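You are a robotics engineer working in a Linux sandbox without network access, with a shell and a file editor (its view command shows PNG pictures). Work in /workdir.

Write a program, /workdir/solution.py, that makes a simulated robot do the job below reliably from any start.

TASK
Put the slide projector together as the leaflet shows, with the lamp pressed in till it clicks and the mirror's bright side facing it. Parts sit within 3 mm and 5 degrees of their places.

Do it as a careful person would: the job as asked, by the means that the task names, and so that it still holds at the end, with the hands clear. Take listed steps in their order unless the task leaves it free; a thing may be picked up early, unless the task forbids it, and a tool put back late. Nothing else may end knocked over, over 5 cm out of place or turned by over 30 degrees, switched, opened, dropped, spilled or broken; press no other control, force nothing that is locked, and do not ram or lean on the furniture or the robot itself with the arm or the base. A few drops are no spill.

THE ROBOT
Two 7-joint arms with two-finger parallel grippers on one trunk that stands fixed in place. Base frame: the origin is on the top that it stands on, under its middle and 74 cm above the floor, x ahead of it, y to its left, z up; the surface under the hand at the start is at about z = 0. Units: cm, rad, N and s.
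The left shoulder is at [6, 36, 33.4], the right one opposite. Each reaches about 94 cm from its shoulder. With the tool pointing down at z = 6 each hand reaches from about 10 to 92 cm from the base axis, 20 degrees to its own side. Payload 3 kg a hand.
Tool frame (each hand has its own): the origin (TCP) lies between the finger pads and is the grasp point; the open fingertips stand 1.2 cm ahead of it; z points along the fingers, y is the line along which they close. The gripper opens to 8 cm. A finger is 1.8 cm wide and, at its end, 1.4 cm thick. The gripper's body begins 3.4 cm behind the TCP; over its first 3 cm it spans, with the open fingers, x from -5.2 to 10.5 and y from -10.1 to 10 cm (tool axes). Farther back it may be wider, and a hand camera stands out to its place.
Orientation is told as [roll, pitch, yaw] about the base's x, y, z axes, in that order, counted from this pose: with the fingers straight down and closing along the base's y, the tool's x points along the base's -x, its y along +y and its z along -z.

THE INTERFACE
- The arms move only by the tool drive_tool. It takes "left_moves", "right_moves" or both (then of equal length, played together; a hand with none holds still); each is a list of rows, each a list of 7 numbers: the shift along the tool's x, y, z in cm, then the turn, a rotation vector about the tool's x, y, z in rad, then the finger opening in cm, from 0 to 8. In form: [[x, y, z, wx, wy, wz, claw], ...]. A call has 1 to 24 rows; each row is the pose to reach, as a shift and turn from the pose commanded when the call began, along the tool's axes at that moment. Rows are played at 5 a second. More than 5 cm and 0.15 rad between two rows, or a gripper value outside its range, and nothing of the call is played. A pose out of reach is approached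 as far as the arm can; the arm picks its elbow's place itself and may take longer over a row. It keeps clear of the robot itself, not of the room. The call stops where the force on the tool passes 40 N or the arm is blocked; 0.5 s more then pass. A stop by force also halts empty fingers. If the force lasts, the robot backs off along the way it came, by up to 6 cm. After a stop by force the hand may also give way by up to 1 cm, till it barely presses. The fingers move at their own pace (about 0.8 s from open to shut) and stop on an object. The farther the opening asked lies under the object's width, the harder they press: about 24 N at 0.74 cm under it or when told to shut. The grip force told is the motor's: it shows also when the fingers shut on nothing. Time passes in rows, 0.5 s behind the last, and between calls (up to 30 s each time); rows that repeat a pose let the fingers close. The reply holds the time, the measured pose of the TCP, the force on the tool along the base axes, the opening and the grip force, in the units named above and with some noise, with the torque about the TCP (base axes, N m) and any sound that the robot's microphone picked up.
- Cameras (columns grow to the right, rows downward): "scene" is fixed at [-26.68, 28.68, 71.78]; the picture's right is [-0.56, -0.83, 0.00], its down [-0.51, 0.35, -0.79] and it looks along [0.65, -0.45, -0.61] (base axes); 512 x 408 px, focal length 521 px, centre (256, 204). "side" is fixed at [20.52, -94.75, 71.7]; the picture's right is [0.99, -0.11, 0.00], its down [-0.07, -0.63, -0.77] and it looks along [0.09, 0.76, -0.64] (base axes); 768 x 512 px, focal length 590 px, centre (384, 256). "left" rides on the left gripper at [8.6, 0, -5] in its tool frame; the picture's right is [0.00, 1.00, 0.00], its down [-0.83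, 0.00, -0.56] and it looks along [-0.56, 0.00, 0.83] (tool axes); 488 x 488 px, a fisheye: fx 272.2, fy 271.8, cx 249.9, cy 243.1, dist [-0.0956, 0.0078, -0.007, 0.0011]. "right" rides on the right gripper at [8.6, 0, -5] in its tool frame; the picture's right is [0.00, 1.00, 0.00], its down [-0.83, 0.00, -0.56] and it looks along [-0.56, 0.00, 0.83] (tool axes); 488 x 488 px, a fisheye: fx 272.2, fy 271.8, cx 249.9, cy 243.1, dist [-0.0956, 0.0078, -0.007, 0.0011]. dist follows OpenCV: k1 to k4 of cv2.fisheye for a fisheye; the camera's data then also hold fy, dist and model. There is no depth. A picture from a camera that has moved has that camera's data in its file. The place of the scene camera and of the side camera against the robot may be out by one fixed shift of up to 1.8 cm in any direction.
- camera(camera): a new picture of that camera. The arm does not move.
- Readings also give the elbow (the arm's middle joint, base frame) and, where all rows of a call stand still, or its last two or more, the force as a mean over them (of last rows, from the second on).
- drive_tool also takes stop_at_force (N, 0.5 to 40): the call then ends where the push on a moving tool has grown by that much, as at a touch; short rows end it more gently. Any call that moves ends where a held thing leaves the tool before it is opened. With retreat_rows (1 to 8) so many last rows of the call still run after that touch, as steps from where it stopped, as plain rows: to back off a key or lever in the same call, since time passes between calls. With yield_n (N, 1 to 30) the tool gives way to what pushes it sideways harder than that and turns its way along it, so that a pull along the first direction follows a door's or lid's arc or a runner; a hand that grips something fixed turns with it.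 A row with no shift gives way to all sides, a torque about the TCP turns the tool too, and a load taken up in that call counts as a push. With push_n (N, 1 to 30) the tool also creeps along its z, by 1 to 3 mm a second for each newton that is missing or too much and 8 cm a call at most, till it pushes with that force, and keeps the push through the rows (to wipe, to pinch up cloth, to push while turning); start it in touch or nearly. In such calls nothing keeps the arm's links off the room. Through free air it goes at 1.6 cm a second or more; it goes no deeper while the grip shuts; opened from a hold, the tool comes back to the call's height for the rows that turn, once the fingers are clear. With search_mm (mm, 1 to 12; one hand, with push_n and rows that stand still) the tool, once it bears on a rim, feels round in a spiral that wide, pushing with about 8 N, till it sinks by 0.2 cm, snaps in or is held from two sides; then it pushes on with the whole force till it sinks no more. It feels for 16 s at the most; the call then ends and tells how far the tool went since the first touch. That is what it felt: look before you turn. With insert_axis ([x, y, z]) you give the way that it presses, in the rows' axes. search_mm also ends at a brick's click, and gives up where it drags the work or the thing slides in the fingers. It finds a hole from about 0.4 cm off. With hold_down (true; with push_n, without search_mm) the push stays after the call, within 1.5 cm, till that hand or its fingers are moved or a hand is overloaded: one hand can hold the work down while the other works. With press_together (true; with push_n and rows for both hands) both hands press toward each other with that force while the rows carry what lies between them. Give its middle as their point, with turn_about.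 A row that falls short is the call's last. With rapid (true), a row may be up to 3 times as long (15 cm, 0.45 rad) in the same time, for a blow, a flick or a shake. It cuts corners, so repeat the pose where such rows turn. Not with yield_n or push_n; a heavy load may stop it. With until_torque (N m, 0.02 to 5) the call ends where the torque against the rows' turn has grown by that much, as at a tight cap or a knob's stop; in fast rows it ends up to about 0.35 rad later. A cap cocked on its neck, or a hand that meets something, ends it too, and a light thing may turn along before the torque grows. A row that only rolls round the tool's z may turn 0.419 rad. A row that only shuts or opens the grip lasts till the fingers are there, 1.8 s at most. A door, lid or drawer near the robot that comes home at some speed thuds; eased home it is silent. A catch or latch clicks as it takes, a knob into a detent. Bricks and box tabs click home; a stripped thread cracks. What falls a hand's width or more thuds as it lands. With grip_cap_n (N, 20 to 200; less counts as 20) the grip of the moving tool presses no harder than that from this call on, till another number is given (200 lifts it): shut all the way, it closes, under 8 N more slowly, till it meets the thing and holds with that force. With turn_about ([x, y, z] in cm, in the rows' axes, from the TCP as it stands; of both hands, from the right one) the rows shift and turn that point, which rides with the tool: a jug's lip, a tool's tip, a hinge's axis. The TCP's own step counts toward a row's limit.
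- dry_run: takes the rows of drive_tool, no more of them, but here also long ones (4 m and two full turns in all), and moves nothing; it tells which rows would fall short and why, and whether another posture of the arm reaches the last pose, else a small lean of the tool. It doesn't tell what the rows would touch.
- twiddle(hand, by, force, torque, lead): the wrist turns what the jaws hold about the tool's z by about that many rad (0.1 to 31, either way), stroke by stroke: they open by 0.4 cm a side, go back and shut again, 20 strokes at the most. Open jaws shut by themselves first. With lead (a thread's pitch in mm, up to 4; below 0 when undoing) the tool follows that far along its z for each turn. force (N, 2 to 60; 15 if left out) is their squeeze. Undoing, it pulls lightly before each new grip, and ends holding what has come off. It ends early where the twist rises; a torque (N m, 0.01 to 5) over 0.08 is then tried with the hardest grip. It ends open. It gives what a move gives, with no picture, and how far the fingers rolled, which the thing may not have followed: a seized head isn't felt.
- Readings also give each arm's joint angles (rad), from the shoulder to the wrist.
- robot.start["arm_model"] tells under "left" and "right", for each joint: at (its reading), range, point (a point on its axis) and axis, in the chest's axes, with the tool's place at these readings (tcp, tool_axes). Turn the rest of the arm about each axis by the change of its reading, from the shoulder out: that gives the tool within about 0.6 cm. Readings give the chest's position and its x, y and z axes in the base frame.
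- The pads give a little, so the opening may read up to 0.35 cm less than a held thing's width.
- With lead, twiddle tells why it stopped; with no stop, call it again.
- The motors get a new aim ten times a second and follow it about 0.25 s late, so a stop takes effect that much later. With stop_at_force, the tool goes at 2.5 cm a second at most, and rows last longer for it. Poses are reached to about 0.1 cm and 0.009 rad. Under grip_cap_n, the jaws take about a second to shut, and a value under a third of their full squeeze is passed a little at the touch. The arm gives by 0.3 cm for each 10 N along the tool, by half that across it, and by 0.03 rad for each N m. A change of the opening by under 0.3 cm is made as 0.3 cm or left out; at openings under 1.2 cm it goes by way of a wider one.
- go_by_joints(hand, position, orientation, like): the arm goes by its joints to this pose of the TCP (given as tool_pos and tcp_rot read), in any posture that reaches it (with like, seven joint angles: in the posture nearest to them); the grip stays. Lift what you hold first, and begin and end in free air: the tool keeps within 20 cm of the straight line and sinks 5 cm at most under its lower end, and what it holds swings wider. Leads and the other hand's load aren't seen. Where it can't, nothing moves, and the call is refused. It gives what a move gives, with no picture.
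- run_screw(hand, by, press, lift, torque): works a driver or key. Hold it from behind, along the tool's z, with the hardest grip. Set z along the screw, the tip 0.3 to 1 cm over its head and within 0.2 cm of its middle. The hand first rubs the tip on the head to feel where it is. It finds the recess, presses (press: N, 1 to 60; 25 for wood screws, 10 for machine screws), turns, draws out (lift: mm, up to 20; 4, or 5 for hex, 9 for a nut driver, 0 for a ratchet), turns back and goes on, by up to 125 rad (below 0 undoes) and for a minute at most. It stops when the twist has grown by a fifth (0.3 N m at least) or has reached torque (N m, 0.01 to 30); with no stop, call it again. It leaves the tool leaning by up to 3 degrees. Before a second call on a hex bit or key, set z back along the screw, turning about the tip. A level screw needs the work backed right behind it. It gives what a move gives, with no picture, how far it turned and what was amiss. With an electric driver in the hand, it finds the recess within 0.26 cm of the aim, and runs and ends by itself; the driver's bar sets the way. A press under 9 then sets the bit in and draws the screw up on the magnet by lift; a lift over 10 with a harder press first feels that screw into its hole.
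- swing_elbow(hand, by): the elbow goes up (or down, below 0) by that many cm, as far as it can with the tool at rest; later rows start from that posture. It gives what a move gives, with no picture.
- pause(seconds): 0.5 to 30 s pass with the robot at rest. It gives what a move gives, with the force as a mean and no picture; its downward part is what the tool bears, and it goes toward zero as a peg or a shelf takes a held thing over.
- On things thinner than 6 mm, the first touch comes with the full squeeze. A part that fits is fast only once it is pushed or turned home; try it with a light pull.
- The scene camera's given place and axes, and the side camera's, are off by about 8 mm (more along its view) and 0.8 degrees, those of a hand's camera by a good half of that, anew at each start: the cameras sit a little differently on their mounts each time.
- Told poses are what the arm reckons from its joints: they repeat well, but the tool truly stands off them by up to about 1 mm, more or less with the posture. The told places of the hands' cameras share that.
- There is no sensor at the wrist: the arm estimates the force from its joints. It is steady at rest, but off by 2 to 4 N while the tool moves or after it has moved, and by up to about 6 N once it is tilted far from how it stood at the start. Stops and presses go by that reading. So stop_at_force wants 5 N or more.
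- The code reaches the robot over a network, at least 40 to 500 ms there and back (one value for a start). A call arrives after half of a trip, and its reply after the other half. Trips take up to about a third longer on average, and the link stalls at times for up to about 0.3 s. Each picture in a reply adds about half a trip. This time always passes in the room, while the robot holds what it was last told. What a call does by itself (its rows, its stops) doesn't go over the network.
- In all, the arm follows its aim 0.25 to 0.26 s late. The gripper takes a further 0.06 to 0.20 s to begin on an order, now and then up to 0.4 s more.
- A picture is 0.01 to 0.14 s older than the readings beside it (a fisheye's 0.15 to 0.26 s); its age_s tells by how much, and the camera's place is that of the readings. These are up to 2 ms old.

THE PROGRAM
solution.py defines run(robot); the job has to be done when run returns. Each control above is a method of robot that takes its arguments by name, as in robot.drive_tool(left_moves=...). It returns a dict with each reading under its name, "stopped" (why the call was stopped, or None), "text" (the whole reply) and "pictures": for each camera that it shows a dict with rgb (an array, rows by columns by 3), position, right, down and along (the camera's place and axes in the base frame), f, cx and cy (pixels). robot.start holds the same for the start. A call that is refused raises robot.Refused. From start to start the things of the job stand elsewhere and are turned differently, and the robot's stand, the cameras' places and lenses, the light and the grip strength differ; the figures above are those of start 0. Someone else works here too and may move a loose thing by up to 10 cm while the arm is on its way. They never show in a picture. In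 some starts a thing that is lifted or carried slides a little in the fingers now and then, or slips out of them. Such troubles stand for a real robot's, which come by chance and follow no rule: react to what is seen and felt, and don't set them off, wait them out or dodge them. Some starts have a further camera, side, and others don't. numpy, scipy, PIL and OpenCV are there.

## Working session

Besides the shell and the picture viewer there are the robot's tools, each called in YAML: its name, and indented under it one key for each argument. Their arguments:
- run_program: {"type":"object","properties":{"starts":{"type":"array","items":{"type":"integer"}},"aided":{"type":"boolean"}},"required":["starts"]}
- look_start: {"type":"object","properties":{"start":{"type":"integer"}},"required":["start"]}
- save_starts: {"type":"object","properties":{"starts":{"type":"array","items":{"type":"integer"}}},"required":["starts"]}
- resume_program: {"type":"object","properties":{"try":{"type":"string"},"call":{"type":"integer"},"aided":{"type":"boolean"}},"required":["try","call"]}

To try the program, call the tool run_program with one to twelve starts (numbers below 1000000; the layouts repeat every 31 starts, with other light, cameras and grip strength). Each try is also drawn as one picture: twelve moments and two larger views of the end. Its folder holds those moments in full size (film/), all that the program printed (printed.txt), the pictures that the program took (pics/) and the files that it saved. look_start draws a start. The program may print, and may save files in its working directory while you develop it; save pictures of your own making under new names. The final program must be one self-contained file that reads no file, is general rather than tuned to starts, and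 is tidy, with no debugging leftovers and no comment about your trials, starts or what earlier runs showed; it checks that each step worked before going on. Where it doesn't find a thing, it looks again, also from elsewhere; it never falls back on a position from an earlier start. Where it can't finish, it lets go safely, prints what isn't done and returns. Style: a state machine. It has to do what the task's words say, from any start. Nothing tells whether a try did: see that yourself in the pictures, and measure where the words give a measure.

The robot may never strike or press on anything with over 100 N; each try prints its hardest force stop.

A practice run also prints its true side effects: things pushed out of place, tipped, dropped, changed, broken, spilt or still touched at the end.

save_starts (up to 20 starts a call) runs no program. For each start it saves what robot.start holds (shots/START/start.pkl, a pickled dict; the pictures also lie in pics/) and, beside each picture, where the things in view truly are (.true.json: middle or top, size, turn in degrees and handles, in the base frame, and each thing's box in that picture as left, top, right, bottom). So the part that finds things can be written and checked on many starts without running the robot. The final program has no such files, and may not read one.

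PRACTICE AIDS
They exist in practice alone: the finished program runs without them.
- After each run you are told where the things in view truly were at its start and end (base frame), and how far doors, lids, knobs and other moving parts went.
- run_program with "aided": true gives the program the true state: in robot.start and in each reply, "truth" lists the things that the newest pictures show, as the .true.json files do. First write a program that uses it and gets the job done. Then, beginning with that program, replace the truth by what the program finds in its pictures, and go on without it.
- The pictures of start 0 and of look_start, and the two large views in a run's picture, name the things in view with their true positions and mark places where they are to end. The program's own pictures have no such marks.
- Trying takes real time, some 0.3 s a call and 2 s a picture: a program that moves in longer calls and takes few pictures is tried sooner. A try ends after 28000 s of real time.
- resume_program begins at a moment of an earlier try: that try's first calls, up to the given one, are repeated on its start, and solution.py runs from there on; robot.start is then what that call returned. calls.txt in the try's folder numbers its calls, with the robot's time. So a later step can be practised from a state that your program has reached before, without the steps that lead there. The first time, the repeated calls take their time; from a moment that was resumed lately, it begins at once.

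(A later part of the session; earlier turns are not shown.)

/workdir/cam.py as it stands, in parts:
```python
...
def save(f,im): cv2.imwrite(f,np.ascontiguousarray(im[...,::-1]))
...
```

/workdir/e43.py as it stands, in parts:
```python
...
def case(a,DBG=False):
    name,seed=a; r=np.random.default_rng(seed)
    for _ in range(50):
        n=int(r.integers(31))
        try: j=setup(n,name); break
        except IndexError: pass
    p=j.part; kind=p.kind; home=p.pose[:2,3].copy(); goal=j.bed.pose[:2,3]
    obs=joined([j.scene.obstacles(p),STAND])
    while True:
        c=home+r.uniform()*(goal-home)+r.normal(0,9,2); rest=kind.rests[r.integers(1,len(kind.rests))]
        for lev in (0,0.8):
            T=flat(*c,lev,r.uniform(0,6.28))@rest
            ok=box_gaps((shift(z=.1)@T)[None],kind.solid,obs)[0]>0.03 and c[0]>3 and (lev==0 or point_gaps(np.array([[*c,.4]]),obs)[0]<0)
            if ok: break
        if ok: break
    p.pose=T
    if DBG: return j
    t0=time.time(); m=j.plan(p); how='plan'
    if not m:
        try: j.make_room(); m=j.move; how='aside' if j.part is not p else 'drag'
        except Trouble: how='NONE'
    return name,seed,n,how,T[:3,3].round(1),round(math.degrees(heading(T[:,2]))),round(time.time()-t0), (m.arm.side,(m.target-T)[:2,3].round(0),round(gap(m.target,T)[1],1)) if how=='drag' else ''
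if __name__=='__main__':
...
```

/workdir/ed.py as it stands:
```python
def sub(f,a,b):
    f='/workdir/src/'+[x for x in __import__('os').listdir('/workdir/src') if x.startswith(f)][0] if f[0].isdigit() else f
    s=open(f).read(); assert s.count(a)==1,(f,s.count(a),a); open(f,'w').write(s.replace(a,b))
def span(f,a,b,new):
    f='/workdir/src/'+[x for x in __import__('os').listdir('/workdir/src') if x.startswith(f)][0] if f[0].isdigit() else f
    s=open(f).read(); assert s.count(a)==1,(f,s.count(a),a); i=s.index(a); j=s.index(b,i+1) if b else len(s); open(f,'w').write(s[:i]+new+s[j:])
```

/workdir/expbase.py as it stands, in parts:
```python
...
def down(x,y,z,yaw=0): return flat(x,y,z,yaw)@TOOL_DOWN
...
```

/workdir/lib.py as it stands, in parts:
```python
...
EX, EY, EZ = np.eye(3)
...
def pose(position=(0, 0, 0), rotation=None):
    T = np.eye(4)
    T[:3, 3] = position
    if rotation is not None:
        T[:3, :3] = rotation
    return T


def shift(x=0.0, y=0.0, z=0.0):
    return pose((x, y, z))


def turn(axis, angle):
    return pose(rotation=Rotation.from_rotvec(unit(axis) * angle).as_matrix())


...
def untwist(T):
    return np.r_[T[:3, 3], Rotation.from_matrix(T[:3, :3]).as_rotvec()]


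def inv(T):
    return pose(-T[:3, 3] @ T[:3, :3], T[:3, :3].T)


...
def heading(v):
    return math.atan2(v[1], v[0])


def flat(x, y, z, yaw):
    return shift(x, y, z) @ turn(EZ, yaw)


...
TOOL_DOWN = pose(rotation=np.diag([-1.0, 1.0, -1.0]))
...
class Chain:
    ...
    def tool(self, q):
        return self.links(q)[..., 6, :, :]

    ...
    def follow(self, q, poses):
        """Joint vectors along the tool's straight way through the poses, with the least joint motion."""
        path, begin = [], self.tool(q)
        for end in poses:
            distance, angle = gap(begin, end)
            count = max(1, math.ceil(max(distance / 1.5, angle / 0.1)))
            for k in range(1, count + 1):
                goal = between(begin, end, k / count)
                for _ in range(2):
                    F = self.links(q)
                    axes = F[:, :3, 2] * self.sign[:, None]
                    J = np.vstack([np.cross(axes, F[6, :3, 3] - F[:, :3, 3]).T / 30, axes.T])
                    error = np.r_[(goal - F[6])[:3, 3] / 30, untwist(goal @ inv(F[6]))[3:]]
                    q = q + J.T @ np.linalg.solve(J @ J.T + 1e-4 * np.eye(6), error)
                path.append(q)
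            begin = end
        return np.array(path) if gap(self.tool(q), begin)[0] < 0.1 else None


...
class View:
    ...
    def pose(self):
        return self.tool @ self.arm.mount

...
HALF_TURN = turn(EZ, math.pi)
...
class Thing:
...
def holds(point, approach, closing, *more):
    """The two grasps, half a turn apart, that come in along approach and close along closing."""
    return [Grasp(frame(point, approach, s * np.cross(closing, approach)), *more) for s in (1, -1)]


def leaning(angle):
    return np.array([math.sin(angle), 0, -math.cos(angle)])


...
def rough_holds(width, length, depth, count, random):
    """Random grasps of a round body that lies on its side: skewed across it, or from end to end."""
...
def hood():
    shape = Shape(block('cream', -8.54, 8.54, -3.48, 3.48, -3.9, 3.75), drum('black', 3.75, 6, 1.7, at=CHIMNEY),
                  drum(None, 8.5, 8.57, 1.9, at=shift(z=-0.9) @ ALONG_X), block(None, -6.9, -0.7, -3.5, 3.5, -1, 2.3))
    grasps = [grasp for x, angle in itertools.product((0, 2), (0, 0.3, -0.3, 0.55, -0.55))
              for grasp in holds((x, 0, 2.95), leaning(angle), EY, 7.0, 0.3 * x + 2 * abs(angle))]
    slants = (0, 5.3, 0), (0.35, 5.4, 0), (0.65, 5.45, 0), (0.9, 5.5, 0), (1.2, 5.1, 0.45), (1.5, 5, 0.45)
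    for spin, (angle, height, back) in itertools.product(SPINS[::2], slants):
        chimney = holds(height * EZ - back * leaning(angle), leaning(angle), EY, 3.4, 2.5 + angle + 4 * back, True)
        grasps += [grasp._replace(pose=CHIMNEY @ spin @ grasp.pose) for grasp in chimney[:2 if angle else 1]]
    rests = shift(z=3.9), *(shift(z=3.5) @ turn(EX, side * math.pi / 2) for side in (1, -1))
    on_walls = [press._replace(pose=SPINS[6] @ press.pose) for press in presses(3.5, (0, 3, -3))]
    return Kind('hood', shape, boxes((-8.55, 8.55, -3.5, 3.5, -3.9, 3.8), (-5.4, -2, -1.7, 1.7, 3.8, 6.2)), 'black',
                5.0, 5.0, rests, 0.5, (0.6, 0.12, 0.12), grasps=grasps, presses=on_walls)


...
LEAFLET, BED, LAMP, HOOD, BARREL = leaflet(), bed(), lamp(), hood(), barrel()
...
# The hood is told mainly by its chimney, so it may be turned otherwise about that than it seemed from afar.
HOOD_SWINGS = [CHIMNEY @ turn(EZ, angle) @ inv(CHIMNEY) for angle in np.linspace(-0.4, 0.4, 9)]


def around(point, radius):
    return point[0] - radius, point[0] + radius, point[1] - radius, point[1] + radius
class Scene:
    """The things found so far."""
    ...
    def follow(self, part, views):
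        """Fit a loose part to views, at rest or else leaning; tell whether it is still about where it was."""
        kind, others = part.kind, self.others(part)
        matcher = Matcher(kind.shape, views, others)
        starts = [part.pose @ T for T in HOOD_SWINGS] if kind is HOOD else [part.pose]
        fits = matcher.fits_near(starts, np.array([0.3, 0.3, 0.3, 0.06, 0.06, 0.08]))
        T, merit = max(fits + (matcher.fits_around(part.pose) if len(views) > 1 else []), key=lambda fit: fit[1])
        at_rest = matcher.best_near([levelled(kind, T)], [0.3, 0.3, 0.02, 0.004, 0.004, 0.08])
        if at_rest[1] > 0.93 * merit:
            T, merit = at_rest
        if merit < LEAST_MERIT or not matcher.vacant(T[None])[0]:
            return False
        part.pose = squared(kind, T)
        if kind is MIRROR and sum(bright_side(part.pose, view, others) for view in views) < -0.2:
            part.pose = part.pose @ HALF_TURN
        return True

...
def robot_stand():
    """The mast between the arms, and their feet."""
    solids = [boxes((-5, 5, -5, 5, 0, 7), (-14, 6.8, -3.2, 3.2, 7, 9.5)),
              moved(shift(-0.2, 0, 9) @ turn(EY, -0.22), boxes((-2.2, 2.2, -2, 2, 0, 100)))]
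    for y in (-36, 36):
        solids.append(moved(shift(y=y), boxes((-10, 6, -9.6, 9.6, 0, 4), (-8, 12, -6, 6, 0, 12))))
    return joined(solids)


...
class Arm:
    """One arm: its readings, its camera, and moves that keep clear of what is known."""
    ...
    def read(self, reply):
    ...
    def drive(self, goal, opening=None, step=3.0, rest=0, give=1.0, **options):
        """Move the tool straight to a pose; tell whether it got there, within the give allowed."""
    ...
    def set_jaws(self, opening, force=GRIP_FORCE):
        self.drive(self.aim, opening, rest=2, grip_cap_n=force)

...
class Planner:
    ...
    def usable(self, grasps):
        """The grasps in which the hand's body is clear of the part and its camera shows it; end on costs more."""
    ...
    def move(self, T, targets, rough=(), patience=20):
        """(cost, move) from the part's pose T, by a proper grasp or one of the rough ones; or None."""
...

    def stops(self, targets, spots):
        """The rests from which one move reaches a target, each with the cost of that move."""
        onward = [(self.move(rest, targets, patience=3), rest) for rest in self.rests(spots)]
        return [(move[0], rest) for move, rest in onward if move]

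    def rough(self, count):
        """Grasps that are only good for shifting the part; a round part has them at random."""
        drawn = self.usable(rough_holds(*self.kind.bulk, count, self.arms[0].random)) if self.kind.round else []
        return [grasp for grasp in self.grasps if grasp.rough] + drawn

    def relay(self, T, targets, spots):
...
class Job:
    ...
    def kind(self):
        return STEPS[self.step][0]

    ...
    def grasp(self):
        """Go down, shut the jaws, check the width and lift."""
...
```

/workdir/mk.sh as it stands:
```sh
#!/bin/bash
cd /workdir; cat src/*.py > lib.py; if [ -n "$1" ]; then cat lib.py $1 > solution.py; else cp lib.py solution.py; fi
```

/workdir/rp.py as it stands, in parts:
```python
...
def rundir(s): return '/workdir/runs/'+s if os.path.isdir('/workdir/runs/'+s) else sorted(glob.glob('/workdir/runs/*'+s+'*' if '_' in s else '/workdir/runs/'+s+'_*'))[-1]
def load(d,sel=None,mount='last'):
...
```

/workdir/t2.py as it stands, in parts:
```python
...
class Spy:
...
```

```bash
cd /workdir; cat tail.py > t2.py; cat >> t2.py <<'E'
def run(robot):
    st=pickle.load(open('/workdir/shots/17/start.pkl','rb')); spy=Spy(robot); spy.start={**st,**{k:v for k,v in robot.start.items() if k!='pictures'}}
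    a=Arm(spy,'left'); a.opening=3.6
    def hood():
        t=[t for t in robot.camera(camera='side')['truth'] if t['name']=='lamp hood']; return t and (t[0]['centre'],t[0]['yaw'],t[0]['tilt'])
    def go(dx,dy,yaw,n,calls=1,**kw):
        for _ in range(calls):
            E=shift(dx/calls,dy/calls)@pose(a.aim[:3,3])@turn(EZ,yaw/calls)@pose(rotation=a.aim[:3,:3]); x=untwist(inv(a.aim)@E)
            r=robot.drive_tool(left_moves=[list(x*k/n)+[a.opening] for k in range(1,n+1)],**kw); a.read(r); a.aim=a.tool if kw else E
            print(a.tool[:3,3],'%.2f'%heading(a.tool[:,0]),a.force,r['left_torque'],(r['stopped'] or '')[:250],hood())
    print(hood())
    go(0,-4,-1,3,3,push_n=8)
    print('back, slow'); go(0,4,1,24,1,push_n=8)
    print('fast'); go(0,-4,-1,9,1,push_n=8)
    a.drive(shift(z=2)@a.tool)
E
./mk.sh t2.py
```

```text
(no output)
```

resume_program:
  try: "045_start172"
  call: 282
  aided: true

```text
start 172: the program ran to its end; ended at 543 s after 12 calls; force stops 0; side effects: none; picture: runs/047_start172/film.png
truly, at the start (base frame, cm): lamp mirror middle [42.7, 16.5, 4.3], turned -90.0 degrees; condenser lens middle [42.7, 8.5, 4.3], turned -90.0 degrees; heat filter middle [33.7, 16.5, 4.3], turned -90.0 degrees; condenser lens middle [33.7, 8.5, 4.3], turned -90.0 degrees; slide carrier middle [24.7, 8.5, 4.3], turned -90.0 degrees; lens barrel middle [45.1, -28.9, 2.1], turned -162.0 degrees; lamp hood middle [18.0, -19.1, 5.1], turned 96.0 degrees; projector lamp middle [38.1, 25.3, 1.3], turned 5.0 degrees; projector leaflet middle [61.1, -17.9, 13.3], turned -92.0 degrees; projector bed middle [33.7, -15.0, 2.9], turned -90.0 degrees; projector glass board middle [33.7, 12.5, 1.1], turned -90.0 degrees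; projector hood board middle [31.7, -47.3, 1.7], turned -85.0 degrees
truly, at the end (base frame, cm): lamp mirror middle [33.7, -2.8, 5.9], turned -90.0 degrees; condenser lens middle [33.7, -10.2, 5.9], turned -90.0 degrees; heat filter middle [33.7, -13.7, 5.9], turned -90.0 degrees; condenser lens middle [33.7, -17.2, 5.9], turned -90.0 degrees; slide carrier middle [24.7, 8.5, 4.3], turned -90.0 degrees; lens barrel middle [45.1, -28.9, 2.1], turned -162.0 degrees; lamp hood middle [13.8, -14.3, 3.5], turned 153.0 degrees; projector lamp middle [33.7, -6.4, 5.8], turned -87.0 degrees; projector bed middle [33.7, -15.0, 2.9], turned -90.0 degrees; projector glass board middle [33.7, 12.5, 1.1], turned -90.0 degrees; projector hood board middle [31.7, -47.3, 1.7], turned -85.0 degrees
([14.7, -11.3, 3.5], 176.0, 90)
[ 14.82 -11.33   8.16] 1.17 [1.3 3.6 8.9] [-0.03, -0.02, -0.05]  ([14.6, -12.2, 3.5], 170.0, 90)
[ 14.79 -12.61   8.16] 0.83 [1.5 3.8 7.8] [-0.09, -0.05, -0.11]  ([14.5, -13.0, 3.5], 166.0, 90)
[ 14.79 -14.03   8.16] 0.50 [ 0.1  3.1 10.5] [-0.19, -0.05, -0.06]  ([14.4, -13.8, 3.5], 161.0, 90)
back, slow
[ 14.76 -10.11   8.16] 1.49 [ 0.2 -3.4  5.9] [0.17, -0.12, -0.01]  ([14.3, -11.7, 3.5], 168.0, 90)
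fast
[ 14.82 -13.97   8.15] 0.49 [-0.2  3.7 10.2] [-0.02, -0.15, 0.05]  ([13.8, -14.3, 3.5], 153.0, 90)
```

```bash
cd /workdir; python - <<'E'
s=open('t2.py').read(); i=s.rindex("    print(hood())")
s=s[:i]+'''    def down(w,lean=0):
        a.drive(shift(z=1.5)@a.tool); a.set_jaws(w); t=hood(); print('at',t,'w',w,'lean',lean)
        T=pose((*t[0][:2],9.2))@turn(EZ,math.radians(t[1]-90))@turn(EY,lean)@TOOL_DOWN
        a.drive(T,step=1); a.drive(shift(z=-2)@T,step=.2,stop_at_force=8)
    down(7.5); go(0,-5,-.5,12,1,push_n=8); go(0,5,.5,12,1,push_n=8); go(0,0,-.5,12,1,push_n=8); go(0,0,.5,12,1,push_n=8)
    down(7.5); go(0,-5,-.5,12,1,push_n=5); go(0,5,.5,12,1,push_n=5)
    down(7.5,.35); go(0,-5,-.5,12,1,push_n=8); go(0,5,.5,12,1,push_n=8)
    a.drive(shift(z=2)@a.tool)
'''
open('t2.py','w').write(s)
E
./mk.sh t2.py
```

```text
(no output)
```

resume_program:
  try: "045_start172"
  call: 282
  aided: true

```text
start 172: the program ran to its end; ended at 579 s after 33 calls; force stops 2, the hardest at 40 N; side effects: none; picture: runs/048_start172/film.png
truly, at the start (base frame, cm): lamp mirror middle [42.7, 16.5, 4.3], turned -90.0 degrees; condenser lens middle [42.7, 8.5, 4.3], turned -90.0 degrees; heat filter middle [33.7, 16.5, 4.3], turned -90.0 degrees; condenser lens middle [33.7, 8.5, 4.3], turned -90.0 degrees; slide carrier middle [24.7, 8.5, 4.3], turned -90.0 degrees; lens barrel middle [45.1, -28.9, 2.1], turned -162.0 degrees; lamp hood middle [18.0, -19.1, 5.1], turned 96.0 degrees; projector lamp middle [38.1, 25.3, 1.3], turned 5.0 degrees; projector leaflet middle [61.1, -17.9, 13.3], turned -92.0 degrees; projector bed middle [33.7, -15.0, 2.9], turned -90.0 degrees; projector glass board middle [33.7, 12.5, 1.1], turned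 -90.0 degrees; projector hood board middle [31.7, -47.3, 1.7], turned -85.0 degrees
truly, at the end (base frame, cm): lamp mirror middle [33.7, -2.8, 5.9], turned -90.0 degrees; condenser lens middle [33.7, -10.2, 5.9], turned -90.0 degrees; heat filter middle [33.7, -13.7, 5.9], turned -90.0 degrees; condenser lens middle [33.7, -17.2, 5.9], turned -90.0 degrees; slide carrier middle [24.7, 8.5, 4.3], turned -90.0 degrees; lens barrel middle [45.1, -28.9, 2.1], turned -162.0 degrees; lamp hood middle [13.9, -8.2, 3.5], turned 179.0 degrees; projector lamp middle [33.7, -6.4, 5.8], turned -87.0 degrees; projector bed middle [33.7, -15.0, 2.9], turned -90.0 degrees; projector glass board middle [33.7, 12.5, 1.1], turned -90.0 degrees; projector hood board middle [31.7, -47.3, 1.7], turned -85.0 degrees
at ([14.7, -11.3, 3.5], 176.0, 90) w 7.5 lean 0
[ 14.65 -16.35   8.18] -2.14 [0.9 4.7 9.7] [-0.12, 0.27, -0.1]  ([14.9, -15.5, 3.5], 155.0, 90)
[ 14.67 -11.39   8.16] -1.64 [-1.3 -1.5  8.6] [0.02, -0.09, -0.19]  ([15.0, -11.8, 3.5], 168.0, 90)
[ 14.65 -11.34   8.16] -2.14 [-0.1  1.1  8.1] [0.07, -0.05, 0.06]  ([15.0, -11.6, 3.5], 166.0, 90)
[ 14.6  -11.28   8.14] -1.65 [ 0.  -0.8  1.5] [0.23, -0.15, 0.08] stopped in row 12 (left hand): the force on the tool passed its limit at 40 N (the readings are from after the stop); the commanded pose is now the measured one ([15.0, -11.4, 3.5], 169.0, 90)
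at ([15.0, -11.4, 3.5], 169.0, 90) w 7.5 lean 0
[ 15.05 -16.5    8.16] -2.27 [0.7 1.4 5.3] [0.17, -0.07, -0.16]  ([15.2, -13.0, 3.5], 163.0, 90)
[ 14.99 -11.44   8.17] -1.77 [ 0.1 -1.   3.4] [0.09, -0.02, -0.01]  ([14.8, -10.6, 3.5], 170.0, 90)
at ([14.8, -10.5, 3.5], 170.0, 90) w 7.5 lean 0.35
[ 14.8  -15.63   8.42] -2.24 [-2.3  3.1  6.1] [-0.01, 0.06, 0.14]  ([15.0, -11.7, 3.6], 170.0, 92)
[ 14.71 -10.79   8.36] -1.75 [ 0.3 -3.  15.4] [0.18, 0.22, -0.25]  ([14.0, -8.3, 3.5], 179.0, 90)
```

```bash
cd /workdir; cp -r src src_drag; rm -rf src; cp -r src_v2 src; ./mk.sh; md5sum solution.py; cd runs/043_start172/pics; python -c "
from PIL import Image
import glob
fs=['272_right.png','279_left.png','286_right.png','289_right.png','292_right.png','299_left.png','305_right.png','309_right.png','312_right.png','317_left.png','321_left.png','325_left.png']
im=Image.new('RGB',(488*4,488*3))
for i,f in enumerate(fs): im.paste(Image.open(f).convert('RGB'),((i%4)*488,(i//4)*488))
im.save('/workdir/chk172.png')"
```

```text
26dacdacbab1f4a6e9fbf104de4baf50  solution.py
```

View /workdir/chk172.png

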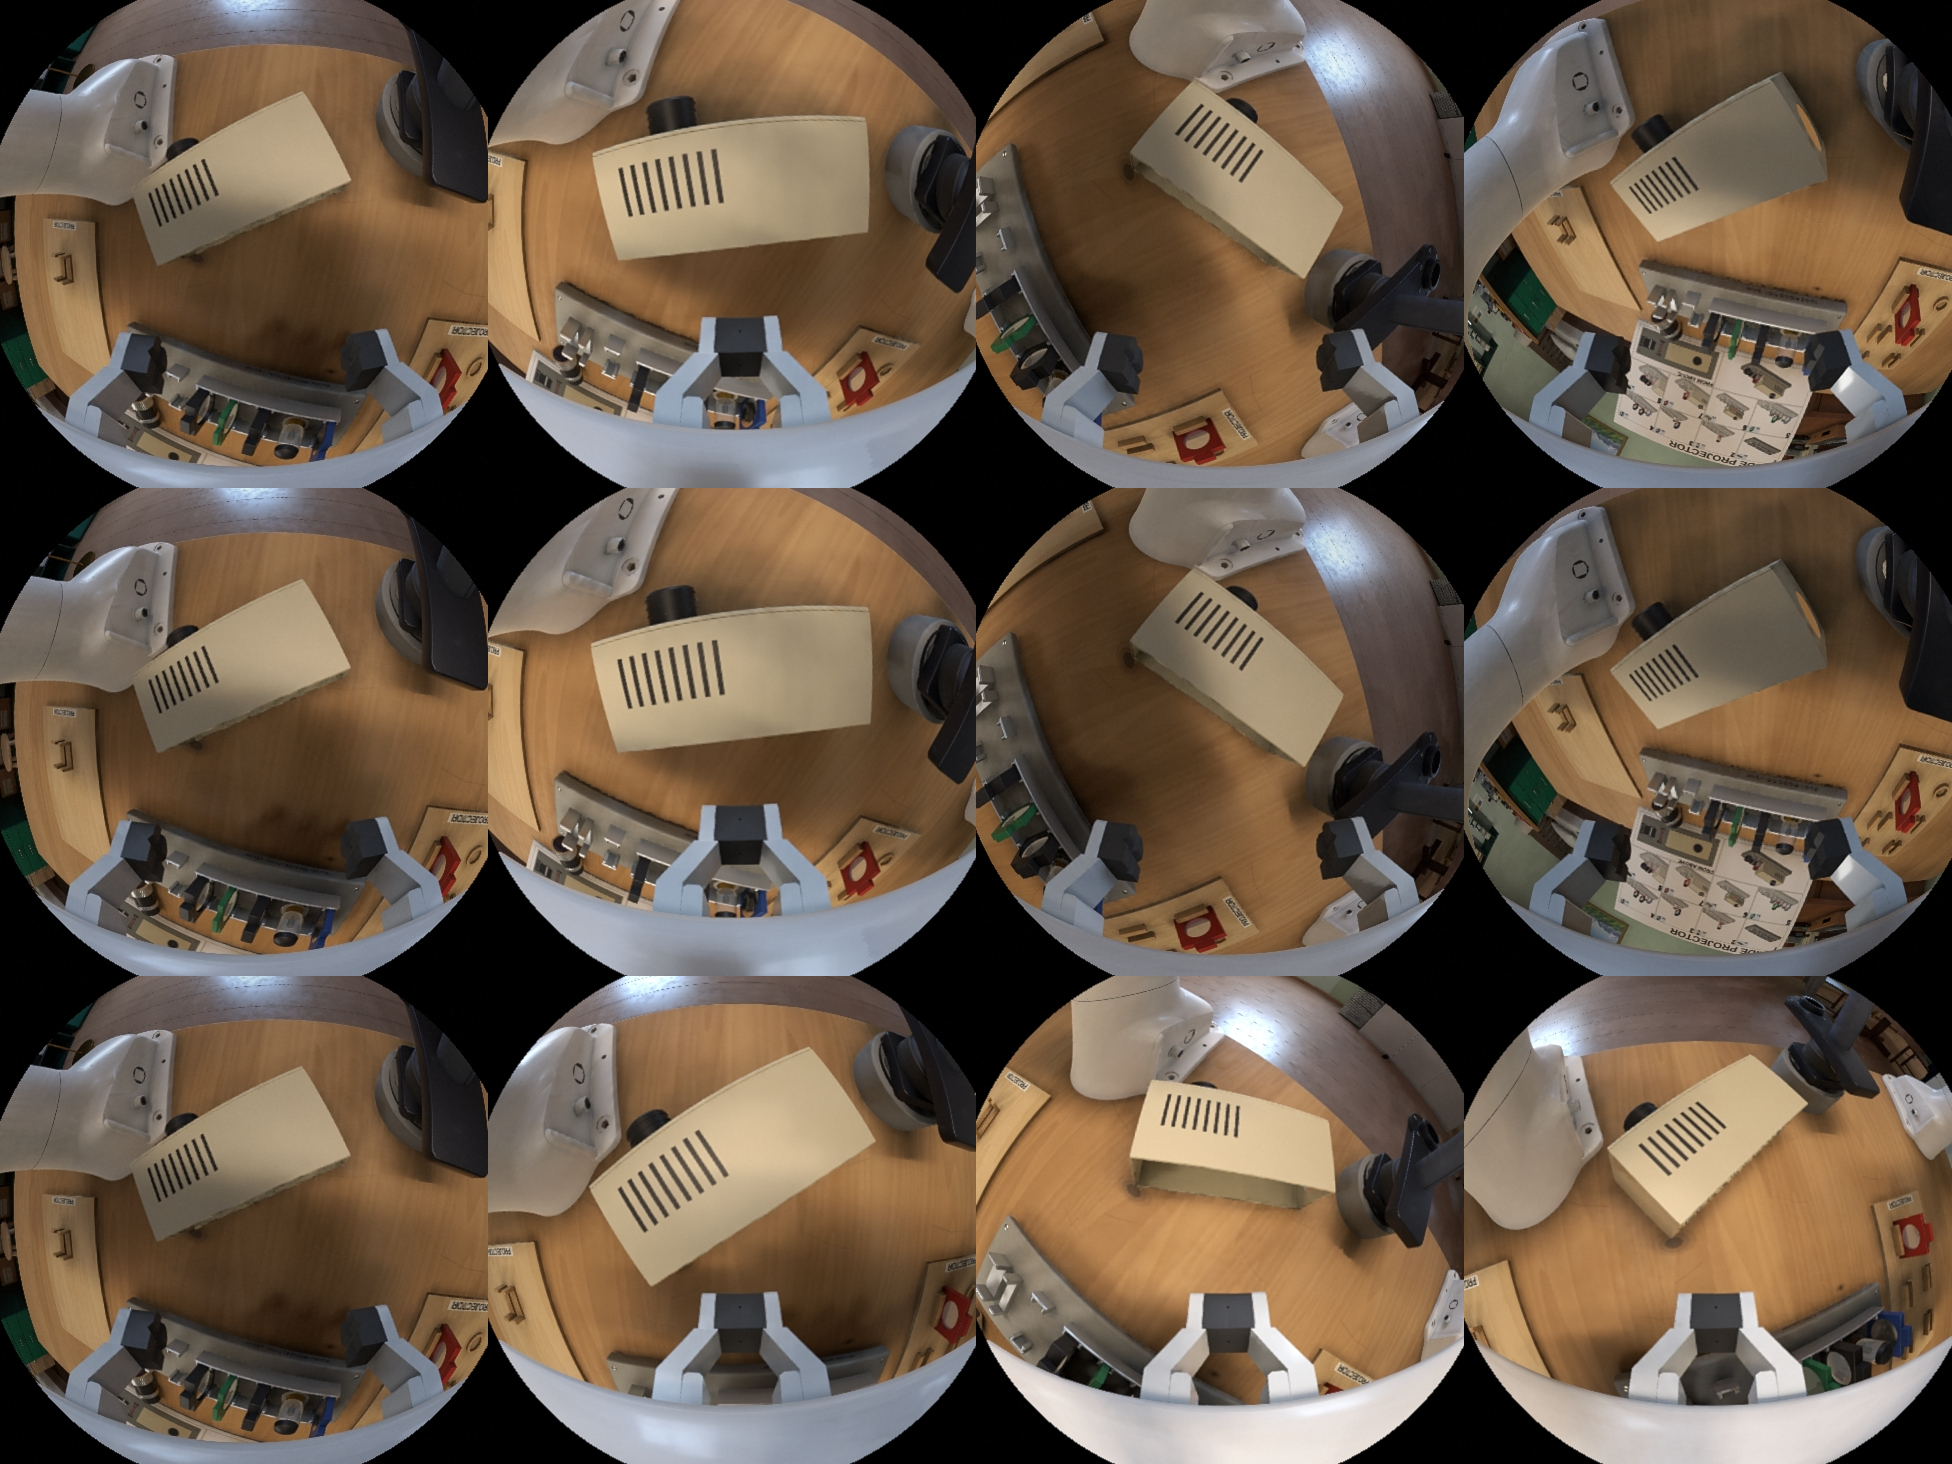

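```bash
cd /workdir; python - <<'E'
s=open('t2.py').read(); i=s.rindex("    def down(")
s=s[:i]+'''    a.drive(shift(z=2)@a.tool); a.set_jaws(8); t=hood(); print(t,a.width)
    def tool(t,off,lean,z):
        y=math.radians(t[1]); H=flat(*t[0][:2],0,y)      # the chimney points along +y of H
        return H@shift(0,-1.15+off,z)@turn(EY,lean)@turn(EZ,math.pi)@TOOL_DOWN
    print([x for x in robot.camera(camera='side')['truth'] if x['name']=='lamp hood'])
    for off,lean in [(0,0),(.1,0),(-.1,0),(.2,0),(-.2,0),(.3,0),(-.3,0),(0,.4),(.15,.4),(-.15,.4)]:
        t=hood(); a.drive(tool(t,off,lean,9.2),step=1); ok=a.drive(tool(t,off,lean,6.2),step=.25,stop_at_force=8)
        print(off,lean,ok,'z %.2f'%a.tool[2,3],'err %.2f'%(inv(tool(t,0,lean,6.2))@a.tool)[1,3],a.force,hood())
        if ok and off==0: a.set_jaws(0); print('   width',a.width,hood()); a.set_jaws(8)
        a.drive(shift(z=3)@a.aim,step=1)
'''
open('t2.py','w').write(s)
E
./mk.sh t2.py
```

```text
(no output)
```

resume_program:
  try: "045_start172"
  call: 282
  aided: true

```text
start 172: the program ran to its end; ended at 593 s after 60 calls; force stops 0; side effects: none; picture: runs/049_start172/film.png
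truly, at the start (base frame, cm): lamp mirror middle [42.7, 16.5, 4.3], turned -90.0 degrees; condenser lens middle [42.7, 8.5, 4.3], turned -90.0 degrees; heat filter middle [33.7, 16.5, 4.3], turned -90.0 degrees; condenser lens middle [33.7, 8.5, 4.3], turned -90.0 degrees; slide carrier middle [24.7, 8.5, 4.3], turned -90.0 degrees; lens barrel middle [45.1, -28.9, 2.1], turned -162.0 degrees; lamp hood middle [18.0, -19.1, 5.1], turned 96.0 degrees; projector lamp middle [38.1, 25.3, 1.3], turned 5.0 degrees; projector leaflet middle [61.1, -17.9, 13.3], turned -92.0 degrees; projector bed middle [33.7, -15.0, 2.9], turned -90.0 degrees; projector glass board middle [33.7, 12.5, 1.1], turned -90.0 degrees; projector hood board middle [31.7, -47.3, 1.7], turned -85.0 degrees
truly, at the end (base frame, cm): lamp mirror middle [33.7, -2.8, 5.9], turned -90.0 degrees; condenser lens middle [33.7, -10.2, 5.9], turned -90.0 degrees; heat filter middle [33.7, -13.7, 5.9], turned -90.0 degrees; condenser lens middle [33.7, -17.2, 5.9], turned -90.0 degrees; slide carrier middle [24.7, 8.5, 4.3], turned -90.0 degrees; lens barrel middle [45.1, -28.9, 2.1], turned -162.0 degrees; lamp hood middle [14.8, -9.4, 3.5], turned 177.0 degrees; projector lamp middle [33.7, -6.4, 5.8], turned -87.0 degrees; projector bed middle [33.7, -15.0, 2.9], turned -90.0 degrees; projector glass board middle [33.7, 12.5, 1.1], turned -90.0 degrees; projector hood board middle [31.7, -47.3, 1.7], turned -85.0 degrees
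([14.7, -11.3, 3.5], 176.0, 90) 7.99
[{'name': 'lamp hood', 'centre': [14.7, -11.3, 3.5], 'size': [17.1, 7.0, 10.1], 'yaw': 176.0, 'tilt': 90, 'foot_top_z': [0.0, 7.0]}]
0 0 True z 6.23 err -0.08 [-1.7  1.5  1.2] ([14.7, -11.3, 3.5], 176.0, 90)
   width 5.88 ([14.7, -9.9, 4.0], 176.0, 102)
0.1 0 True z 6.24 err -0.13 [ 0.7 -0.5  1.2] ([14.8, -9.4, 3.5], 177.0, 90)
-0.1 0 True z 6.16 err 0.03 [-0.4  0.7  0.5] ([14.8, -9.4, 3.5], 177.0, 90)
0.2 0 False z 8.17 err -0.26 [-0.7 -0.1  2.7] ([14.8, -9.4, 3.5], 177.0, 90)
-0.2 0 False z 8.10 err 0.15 [0.  0.5 1.3] ([14.8, -9.4, 3.5], 177.0, 90)
0.3 0 False z 8.18 err -0.26 [-2.1  1.   2.6] ([14.8, -9.4, 3.5], 177.0, 90)
-0.3 0 False z 8.15 err 0.25 [ 0.   1.8 -0.2] ([14.8, -9.4, 3.5], 177.0, 90)
0 0.4 True z 6.14 err 0.07 [1.  0.2 1.8] ([14.8, -9.4, 3.5], 177.0, 90)
   width 7.7 ([14.8, -9.4, 3.5], 177.0, 90)
0.15 0.4 True z 6.20 err -0.10 [ 0.6 -0.6  2.3] ([14.8, -9.4, 3.5], 177.0, 90)
-0.15 0.4 False z 8.37 err 0.17 [-0.5  0.1  0.7] ([14.8, -9.4, 3.5], 177.0, 90)
```

```bash
cd /workdir; python - <<'E'
from ed import *
sub('25',"""    rests = shift(z=3.9), *(""","""    for side, x, angle in itertools.product((1, -1), (0, 2, -2, 4, -4), (0, 0.3, -0.3, 0.55, -0.55, 0.75, -0.75)):
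        wall = holds((x, 0, 3.45), leaning(angle), EY, 7.7, 5 + 0.3 * abs(x) + abs(angle), True)
        grasps += [grasp._replace(pose=shift(z=-0.05) @ turn(EX, side * math.pi / 2) @ grasp.pose) for grasp in wall]
    rests = shift(z=3.9), *(""")
sub('28',"""for angle in np.linspace(-0.4, 0.4, 9)]
""","""for angle in np.linspace(-0.4, 0.4, 9)]
# Its box looks much the same from all sides, so one that seems to have fallen over may lie in any of these ways.
HOOD_ROLLS = [turn(EX, k * math.pi / 2) @ end for k in range(4) for end in (np.eye(4), HALF_TURN)]
""")
sub('28',"""        starts = [part.pose @ T for T in HOOD_SWINGS] if kind is HOOD else [part.pose]
""","""        starts = [part.pose]
        if kind is HOOD:
            starts = [T for T in part.pose @ (HOOD_SWINGS if part.pose[2, 2] > 0.7 else HOOD_ROLLS) if T[2, 2] > -0.7]
""")
sub('30',"(-14, 6.8, -3.2, 3.2, 7, 9.5)","(-14, 7.3, -3.2, 3.2, 7, 11)")
span('35','    def stops(self','    def rough(self','''    def stops(self, targets, spots, rough=()):
        """The rests from which one move reaches a target, each with the cost of that move."""
        onward = [(self.move(rest, targets, rough, patience=3), rest) for rest in self.rests(spots)]
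        return [(move[0], rest) for move, rest in onward if move]

''')
sub('35','''        """Grasps that are only good for shifting the part; a round part has them at random."""
        drawn = self.usable(rough_holds(*self.kind.bulk, count, self.arms[0].random)) if self.kind.round else []
        return [grasp for grasp in self.grasps if grasp.rough] + drawn
''','''        """Grasps that are only good for shifting the part; a round part has so many at random."""
        drawn = rough_holds(*self.kind.bulk, count, self.arms[0].random) if self.kind.round and count else []
        return [grasp for grasp in self.grasps if grasp.rough] + (drawn and self.usable(drawn))
''')
sub('35','''        for _ in range(2):
            targets = self.stops(targets, spots)
''','''        for onward in ([], self.rough(0)):
            targets = self.stops(targets, spots, onward)
''')
s=open('e43.py').read()
s=s.replace("how='plan'","how='plan' if not m or m.grasp.width<7.5 else 'wall'").replace("if how=='drag' else ''","if m else ''")
open('e43.py','w').write(s)
E
./mk.sh; cat > e50.py <<'E'
from rp import *
A,V=load(rundir('045_start172'),[2,7,9,10,13,16,20,21,24])
for v in V:
    S_=Scene(); S_.things=v.things; H=[t for t in v.things if t.kind is HOOD]
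    if not H:
        H=[Thing(HOOD,[t for t in V[V.index(v)+1].things if t.kind is HOOD][0].pose)]; S_.things+=H
    h=H[0]; a=h.pose; t0=time.time(); r=S_.follow(h,[v]); print(v.n,r,a[:3,3],a[:3,2],'->',h.pose[:3,3],h.pose[:3,2],'%.1fs'%(time.time()-t0),[(t['centre'],t['yaw'],t['tilt']) for t in v.r['truth'] if t['name']=='lamp hood'][:1])
E
export OMP_NUM_THREADS=1 OPENBLAS_NUM_THREADS=1; python e50.py; timeout 520 python e43.py hood "[1,2,6,9,11,15,25,31,33,46,47,54]" 2
```

```text
2 True [  9.139 -16.609   3.499] [-0.844 -0.537  0.   ] -> [  9.228 -16.507   3.502] [ 0.845  0.534 -0.004] 0.5s [([8.2, -17.2, 3.5], 122.0, 90)]
7 True [ 15.188 -13.094   3.499] [-0.32  -0.948 -0.001] -> [ 15.221 -13.045   3.497] [-0.318 -0.948  0.002] 0.5s [([14.9, -14.2, 3.5], 161.0, 90)]
9 True [15.16  -9.934  3.732] [0.078 0.996 0.048] -> [ 14.732 -10.12    3.497] [-0.073 -0.997 -0.001] 0.6s [([14.7, -11.3, 3.5], 176.0, 90)]
10 True [ 14.738 -10.015   3.494] [0.074 0.997 0.001] -> [ 14.74  -10.15    3.502] [-0.073 -0.997  0.   ] 0.5s [([14.7, -11.3, 3.5], 176.0, 90)]
13 True [ 14.753 -11.451   3.506] [-0.194 -0.981  0.   ] -> [ 14.855 -11.433   3.501] [-0.191 -0.982  0.002] 0.5s [([14.6, -12.5, 3.5], 169.0, 90)]
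16 True [16.575 -8.541  3.501] [-0.208 -0.978 -0.001] -> [16.601 -8.573  3.511] [-0.207 -0.978 -0.002] 0.5s [([16.4, -9.7, 3.5], 168.0, 90)]
20 True [57.103 30.693  4.115] [-1.    -0.005 -0.01 ] -> [57.496 30.735  3.899] [0.001 0.    1.   ] 0.5s [([57.5, 30.7, 5.1], 90.0, 0)]
21 True [57.405 30.758  3.874] [-0.995 -0.003 -0.098] -> [57.529 30.693  3.905] [ 0.001 -0.     1.   ] 0.5s [([57.5, 30.7, 5.1], 90.0, 0)]
24 True [57.548 30.622  3.898] [ 0. -0.  1.] -> [57.451 30.598  3.909] [0.    0.002 1.   ] 0.7s [([57.5, 30.7, 5.1], 90.0, 0)]
hood Counter({'wall': 12}) max s 60
hood 1 14 wall [ 34.1 -45.2   4.3] 171 51 ('right', array([ 24., -21.]), np.float64(0.9))
hood 2 25 wall [ 27.7 -47.3   4.3] -144 41 ('right', array([30., 54.]), np.float64(3.0))
hood 6 13 wall [ 41.1 -46.4   4.3] -169 34 ('right', array([17., -8.]), np.float64(1.4))
hood 9 13 wall [ 44.7 -44.4   4.3] 55 34 ('right', array([ 13., -10.]), np.float64(2.5))
hood 11 4 wall [ 19.5 -21.5   3.5] -32 57 ('left', array([18., 35.]), np.float64(1.4))
hood 15 28 wall [ 35.1 -40.4   4.3] -160 60 ('right', array([ 23., -19.]), np.float64(1.2))
hood 25 15 wall [ 25.7 -81.3   3.5] -89 19 ('right', array([22., 10.]), np.float64(1.6))
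hood 31 17 wall [  8.3 -18.4   3.5] 105 59 ('right', array([30., 31.]), np.float64(1.0))
hood 33 27 wall [  9.2 -54.6   3.5] 8 25 ('right', array([49., -4.]), np.float64(0.9))
hood 46 15 wall [ 12.1 -62.5   4.3] 87 20 ('right', array([36., -8.]), np.float64(1.5))
hood 47 3 wall [ 42.1 -49.8   4.3] -165 28 ('right', array([16., 67.]), np.float64(2.6))
hood 54 6 wall [ 10.6 -18.5   3.5] -154 41 ('left', array([5., 3.]), np.float64(2.0))
```

```bash
cd /workdir && ls && ls src && wc -l src/*.py solution.py && cat mk.sh && cat e50.py
```

```text
ba.py
base.py
c1.py
c2.py
c3.py
c4.py
c5.py
c6.py
c7.py
cal0_left.npy
cal0_left2.npy
cal0_right.npy
cam.py
chk157.png
chk172.png
data.py
dev.py
dr.py
drop_part.py
e1.npy
e1.py
e1.txt
e10.py
e11.py
e12.py
e13.py
e14.py
e15.py
e16.py
e17.py
e18.py
e19.py
e2.py
e20.py
e21.py
e22.py
e23.py
e24.py
e25.py
e26.py
e27.py
e28.py
e29.py
e3.py
e30.py
e31.py
e32.py
e33.py
e34.py
e35.py
e36.py
e37.py
e38.py
e39.py
e4.py
e40.py
e41.py
e42.py
e43.py
e44.py
e45.py
e46.py
e47.py
e48.py
e49.py
e5.py
e50.py
e6.py
e7.py
e8.py
e9.py
ed.py
exp1.py
exp2.py
exp3.py
exp4.py
exp5.py
expbase.py
final_v2.py
fit.pkl
fitlab.py
gs.py
kin0.py
lay.pkl
lay.py
lg.sh
lib.py
log.txt
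ls_true.py
mk.sh
mounts.pkl
o0.txt
o1.txt
p1.py
p2.py
p3.py
p4.py
p5.py
pc.py
pics
probe.py
probe_rows.pkl
r1.py
raw.py
recal.py
rp.py
runs
sheet.py
shots
solution.py
src
src_drag
src_old1
src_old2
src_old3
src_old4
src_old5
src_old6
src_old7
src_old8
src_old9
src_v2
st.py
st2.py
start0
sts.py
sv.py
t1.py
t10.py
t11.py
t12.py
t2.py
t3.py
t4.py
t5.py
t6.py
t7.py
t8.py
t9.py
tail.py
tail_d.py
tail_fake.py
tail_rs.py
tail_t.py
tail_x.py
tints.pkl
tints2.pkl
tk.py
top.py
tp.py
unused.py
variants.py
view
xs.py
00_head.py
10_kin.py
20_vision.py
25_things.py
28_scene.py
30_arm.py
35_plan.py
40_job.py
   174 src/00_head.py
   122 src/10_kin.py
   372 src/20_vision.py
   219 src/25_things.py
   145 src/28_scene.py
   295 src/30_arm.py
   154 src/35_plan.py
   495 src/40_job.py
  1976 solution.py
  3952 total
#!/bin/bash
cd /workdir; cat src/*.py > lib.py; if [ -n "$1" ]; then cat lib.py $1 > solution.py; else cp lib.py solution.py; fi
from rp import *
A,V=load(rundir('045_start172'),[2,7,9,10,13,16,20,21,24])
for v in V:
    S_=Scene(); S_.things=v.things; H=[t for t in v.things if t.kind is HOOD]
    if not H:
        H=[Thing(HOOD,[t for t in V[V.index(v)+1].things if t.kind is HOOD][0].pose)]; S_.things+=H
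    h=H[0]; a=h.pose; t0=time.time(); r=S_.follow(h,[v]); print(v.n,r,a[:3,3],a[:3,2],'->',h.pose[:3,3],h.pose[:3,2],'%.1fs'%(time.time()-t0),[(t['centre'],t['yaw'],t['tilt']) for t in v.r['truth'] if t['name']=='lamp hood'][:1])
```

```bash
cd /workdir && diff -r src_v2 src
```

```text
diff -r src_v2/25_things.py src/25_things.py
137a138,140
>     for side, x, angle in itertools.product((1, -1), (0, 2, -2, 4, -4), (0, 0.3, -0.3, 0.55, -0.55, 0.75, -0.75)):
>         wall = holds((x, 0, 3.45), leaning(angle), EY, 7.7, 5 + 0.3 * abs(x) + abs(angle), True)
>         grasps += [grasp._replace(pose=shift(z=-0.05) @ turn(EX, side * math.pi / 2) @ grasp.pose) for grasp in wall]
diff -r src_v2/28_scene.py src/28_scene.py
10a11,12
> # Its box looks much the same from all sides, so one that seems to have fallen over may lie in any of these ways.
> HOOD_ROLLS = [turn(EX, k * math.pi / 2) @ end for k in range(4) for end in (np.eye(4), HALF_TURN)]
48c50,52
<         starts = [part.pose @ T for T in HOOD_SWINGS] if kind is HOOD else [part.pose]
---
>         starts = [part.pose]
>         if kind is HOOD:
>             starts = [T for T in part.pose @ (HOOD_SWINGS if part.pose[2, 2] > 0.7 else HOOD_ROLLS) if T[2, 2] > -0.7]
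diff -r src_v2/30_arm.py src/30_arm.py
11c11
<     solids = [boxes((-5, 5, -5, 5, 0, 7), (-14, 6.8, -3.2, 3.2, 7, 9.5)),
---
>     solids = [boxes((-5, 5, -5, 5, 0, 7), (-14, 7.3, -3.2, 3.2, 7, 11)),
diff -r src_v2/35_plan.py src/35_plan.py
135c135
<     def stops(self, targets, spots):
---
>     def stops(self, targets, spots, rough=()):
137c137
<         onward = [(self.move(rest, targets, patience=3), rest) for rest in self.rests(spots)]
---
>         onward = [(self.move(rest, targets, rough, patience=3), rest) for rest in self.rests(spots)]
141,143c141,143
<         """Grasps that are only good for shifting the part; a round part has them at random."""
<         drawn = self.usable(rough_holds(*self.kind.bulk, count, self.arms[0].random)) if self.kind.round else []
<         return [grasp for grasp in self.grasps if grasp.rough] + drawn
---
>         """Grasps that are only good for shifting the part; a round part has so many at random."""
>         drawn = rough_holds(*self.kind.bulk, count, self.arms[0].random) if self.kind.round and count else []
>         return [grasp for grasp in self.grasps if grasp.rough] + (drawn and self.usable(drawn))
147,148c147,148
<         for _ in range(2):
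<             targets = self.stops(targets, spots)
---
>         for onward in ([], self.rough(0)):
>             targets = self.stops(targets, spots, onward)
```

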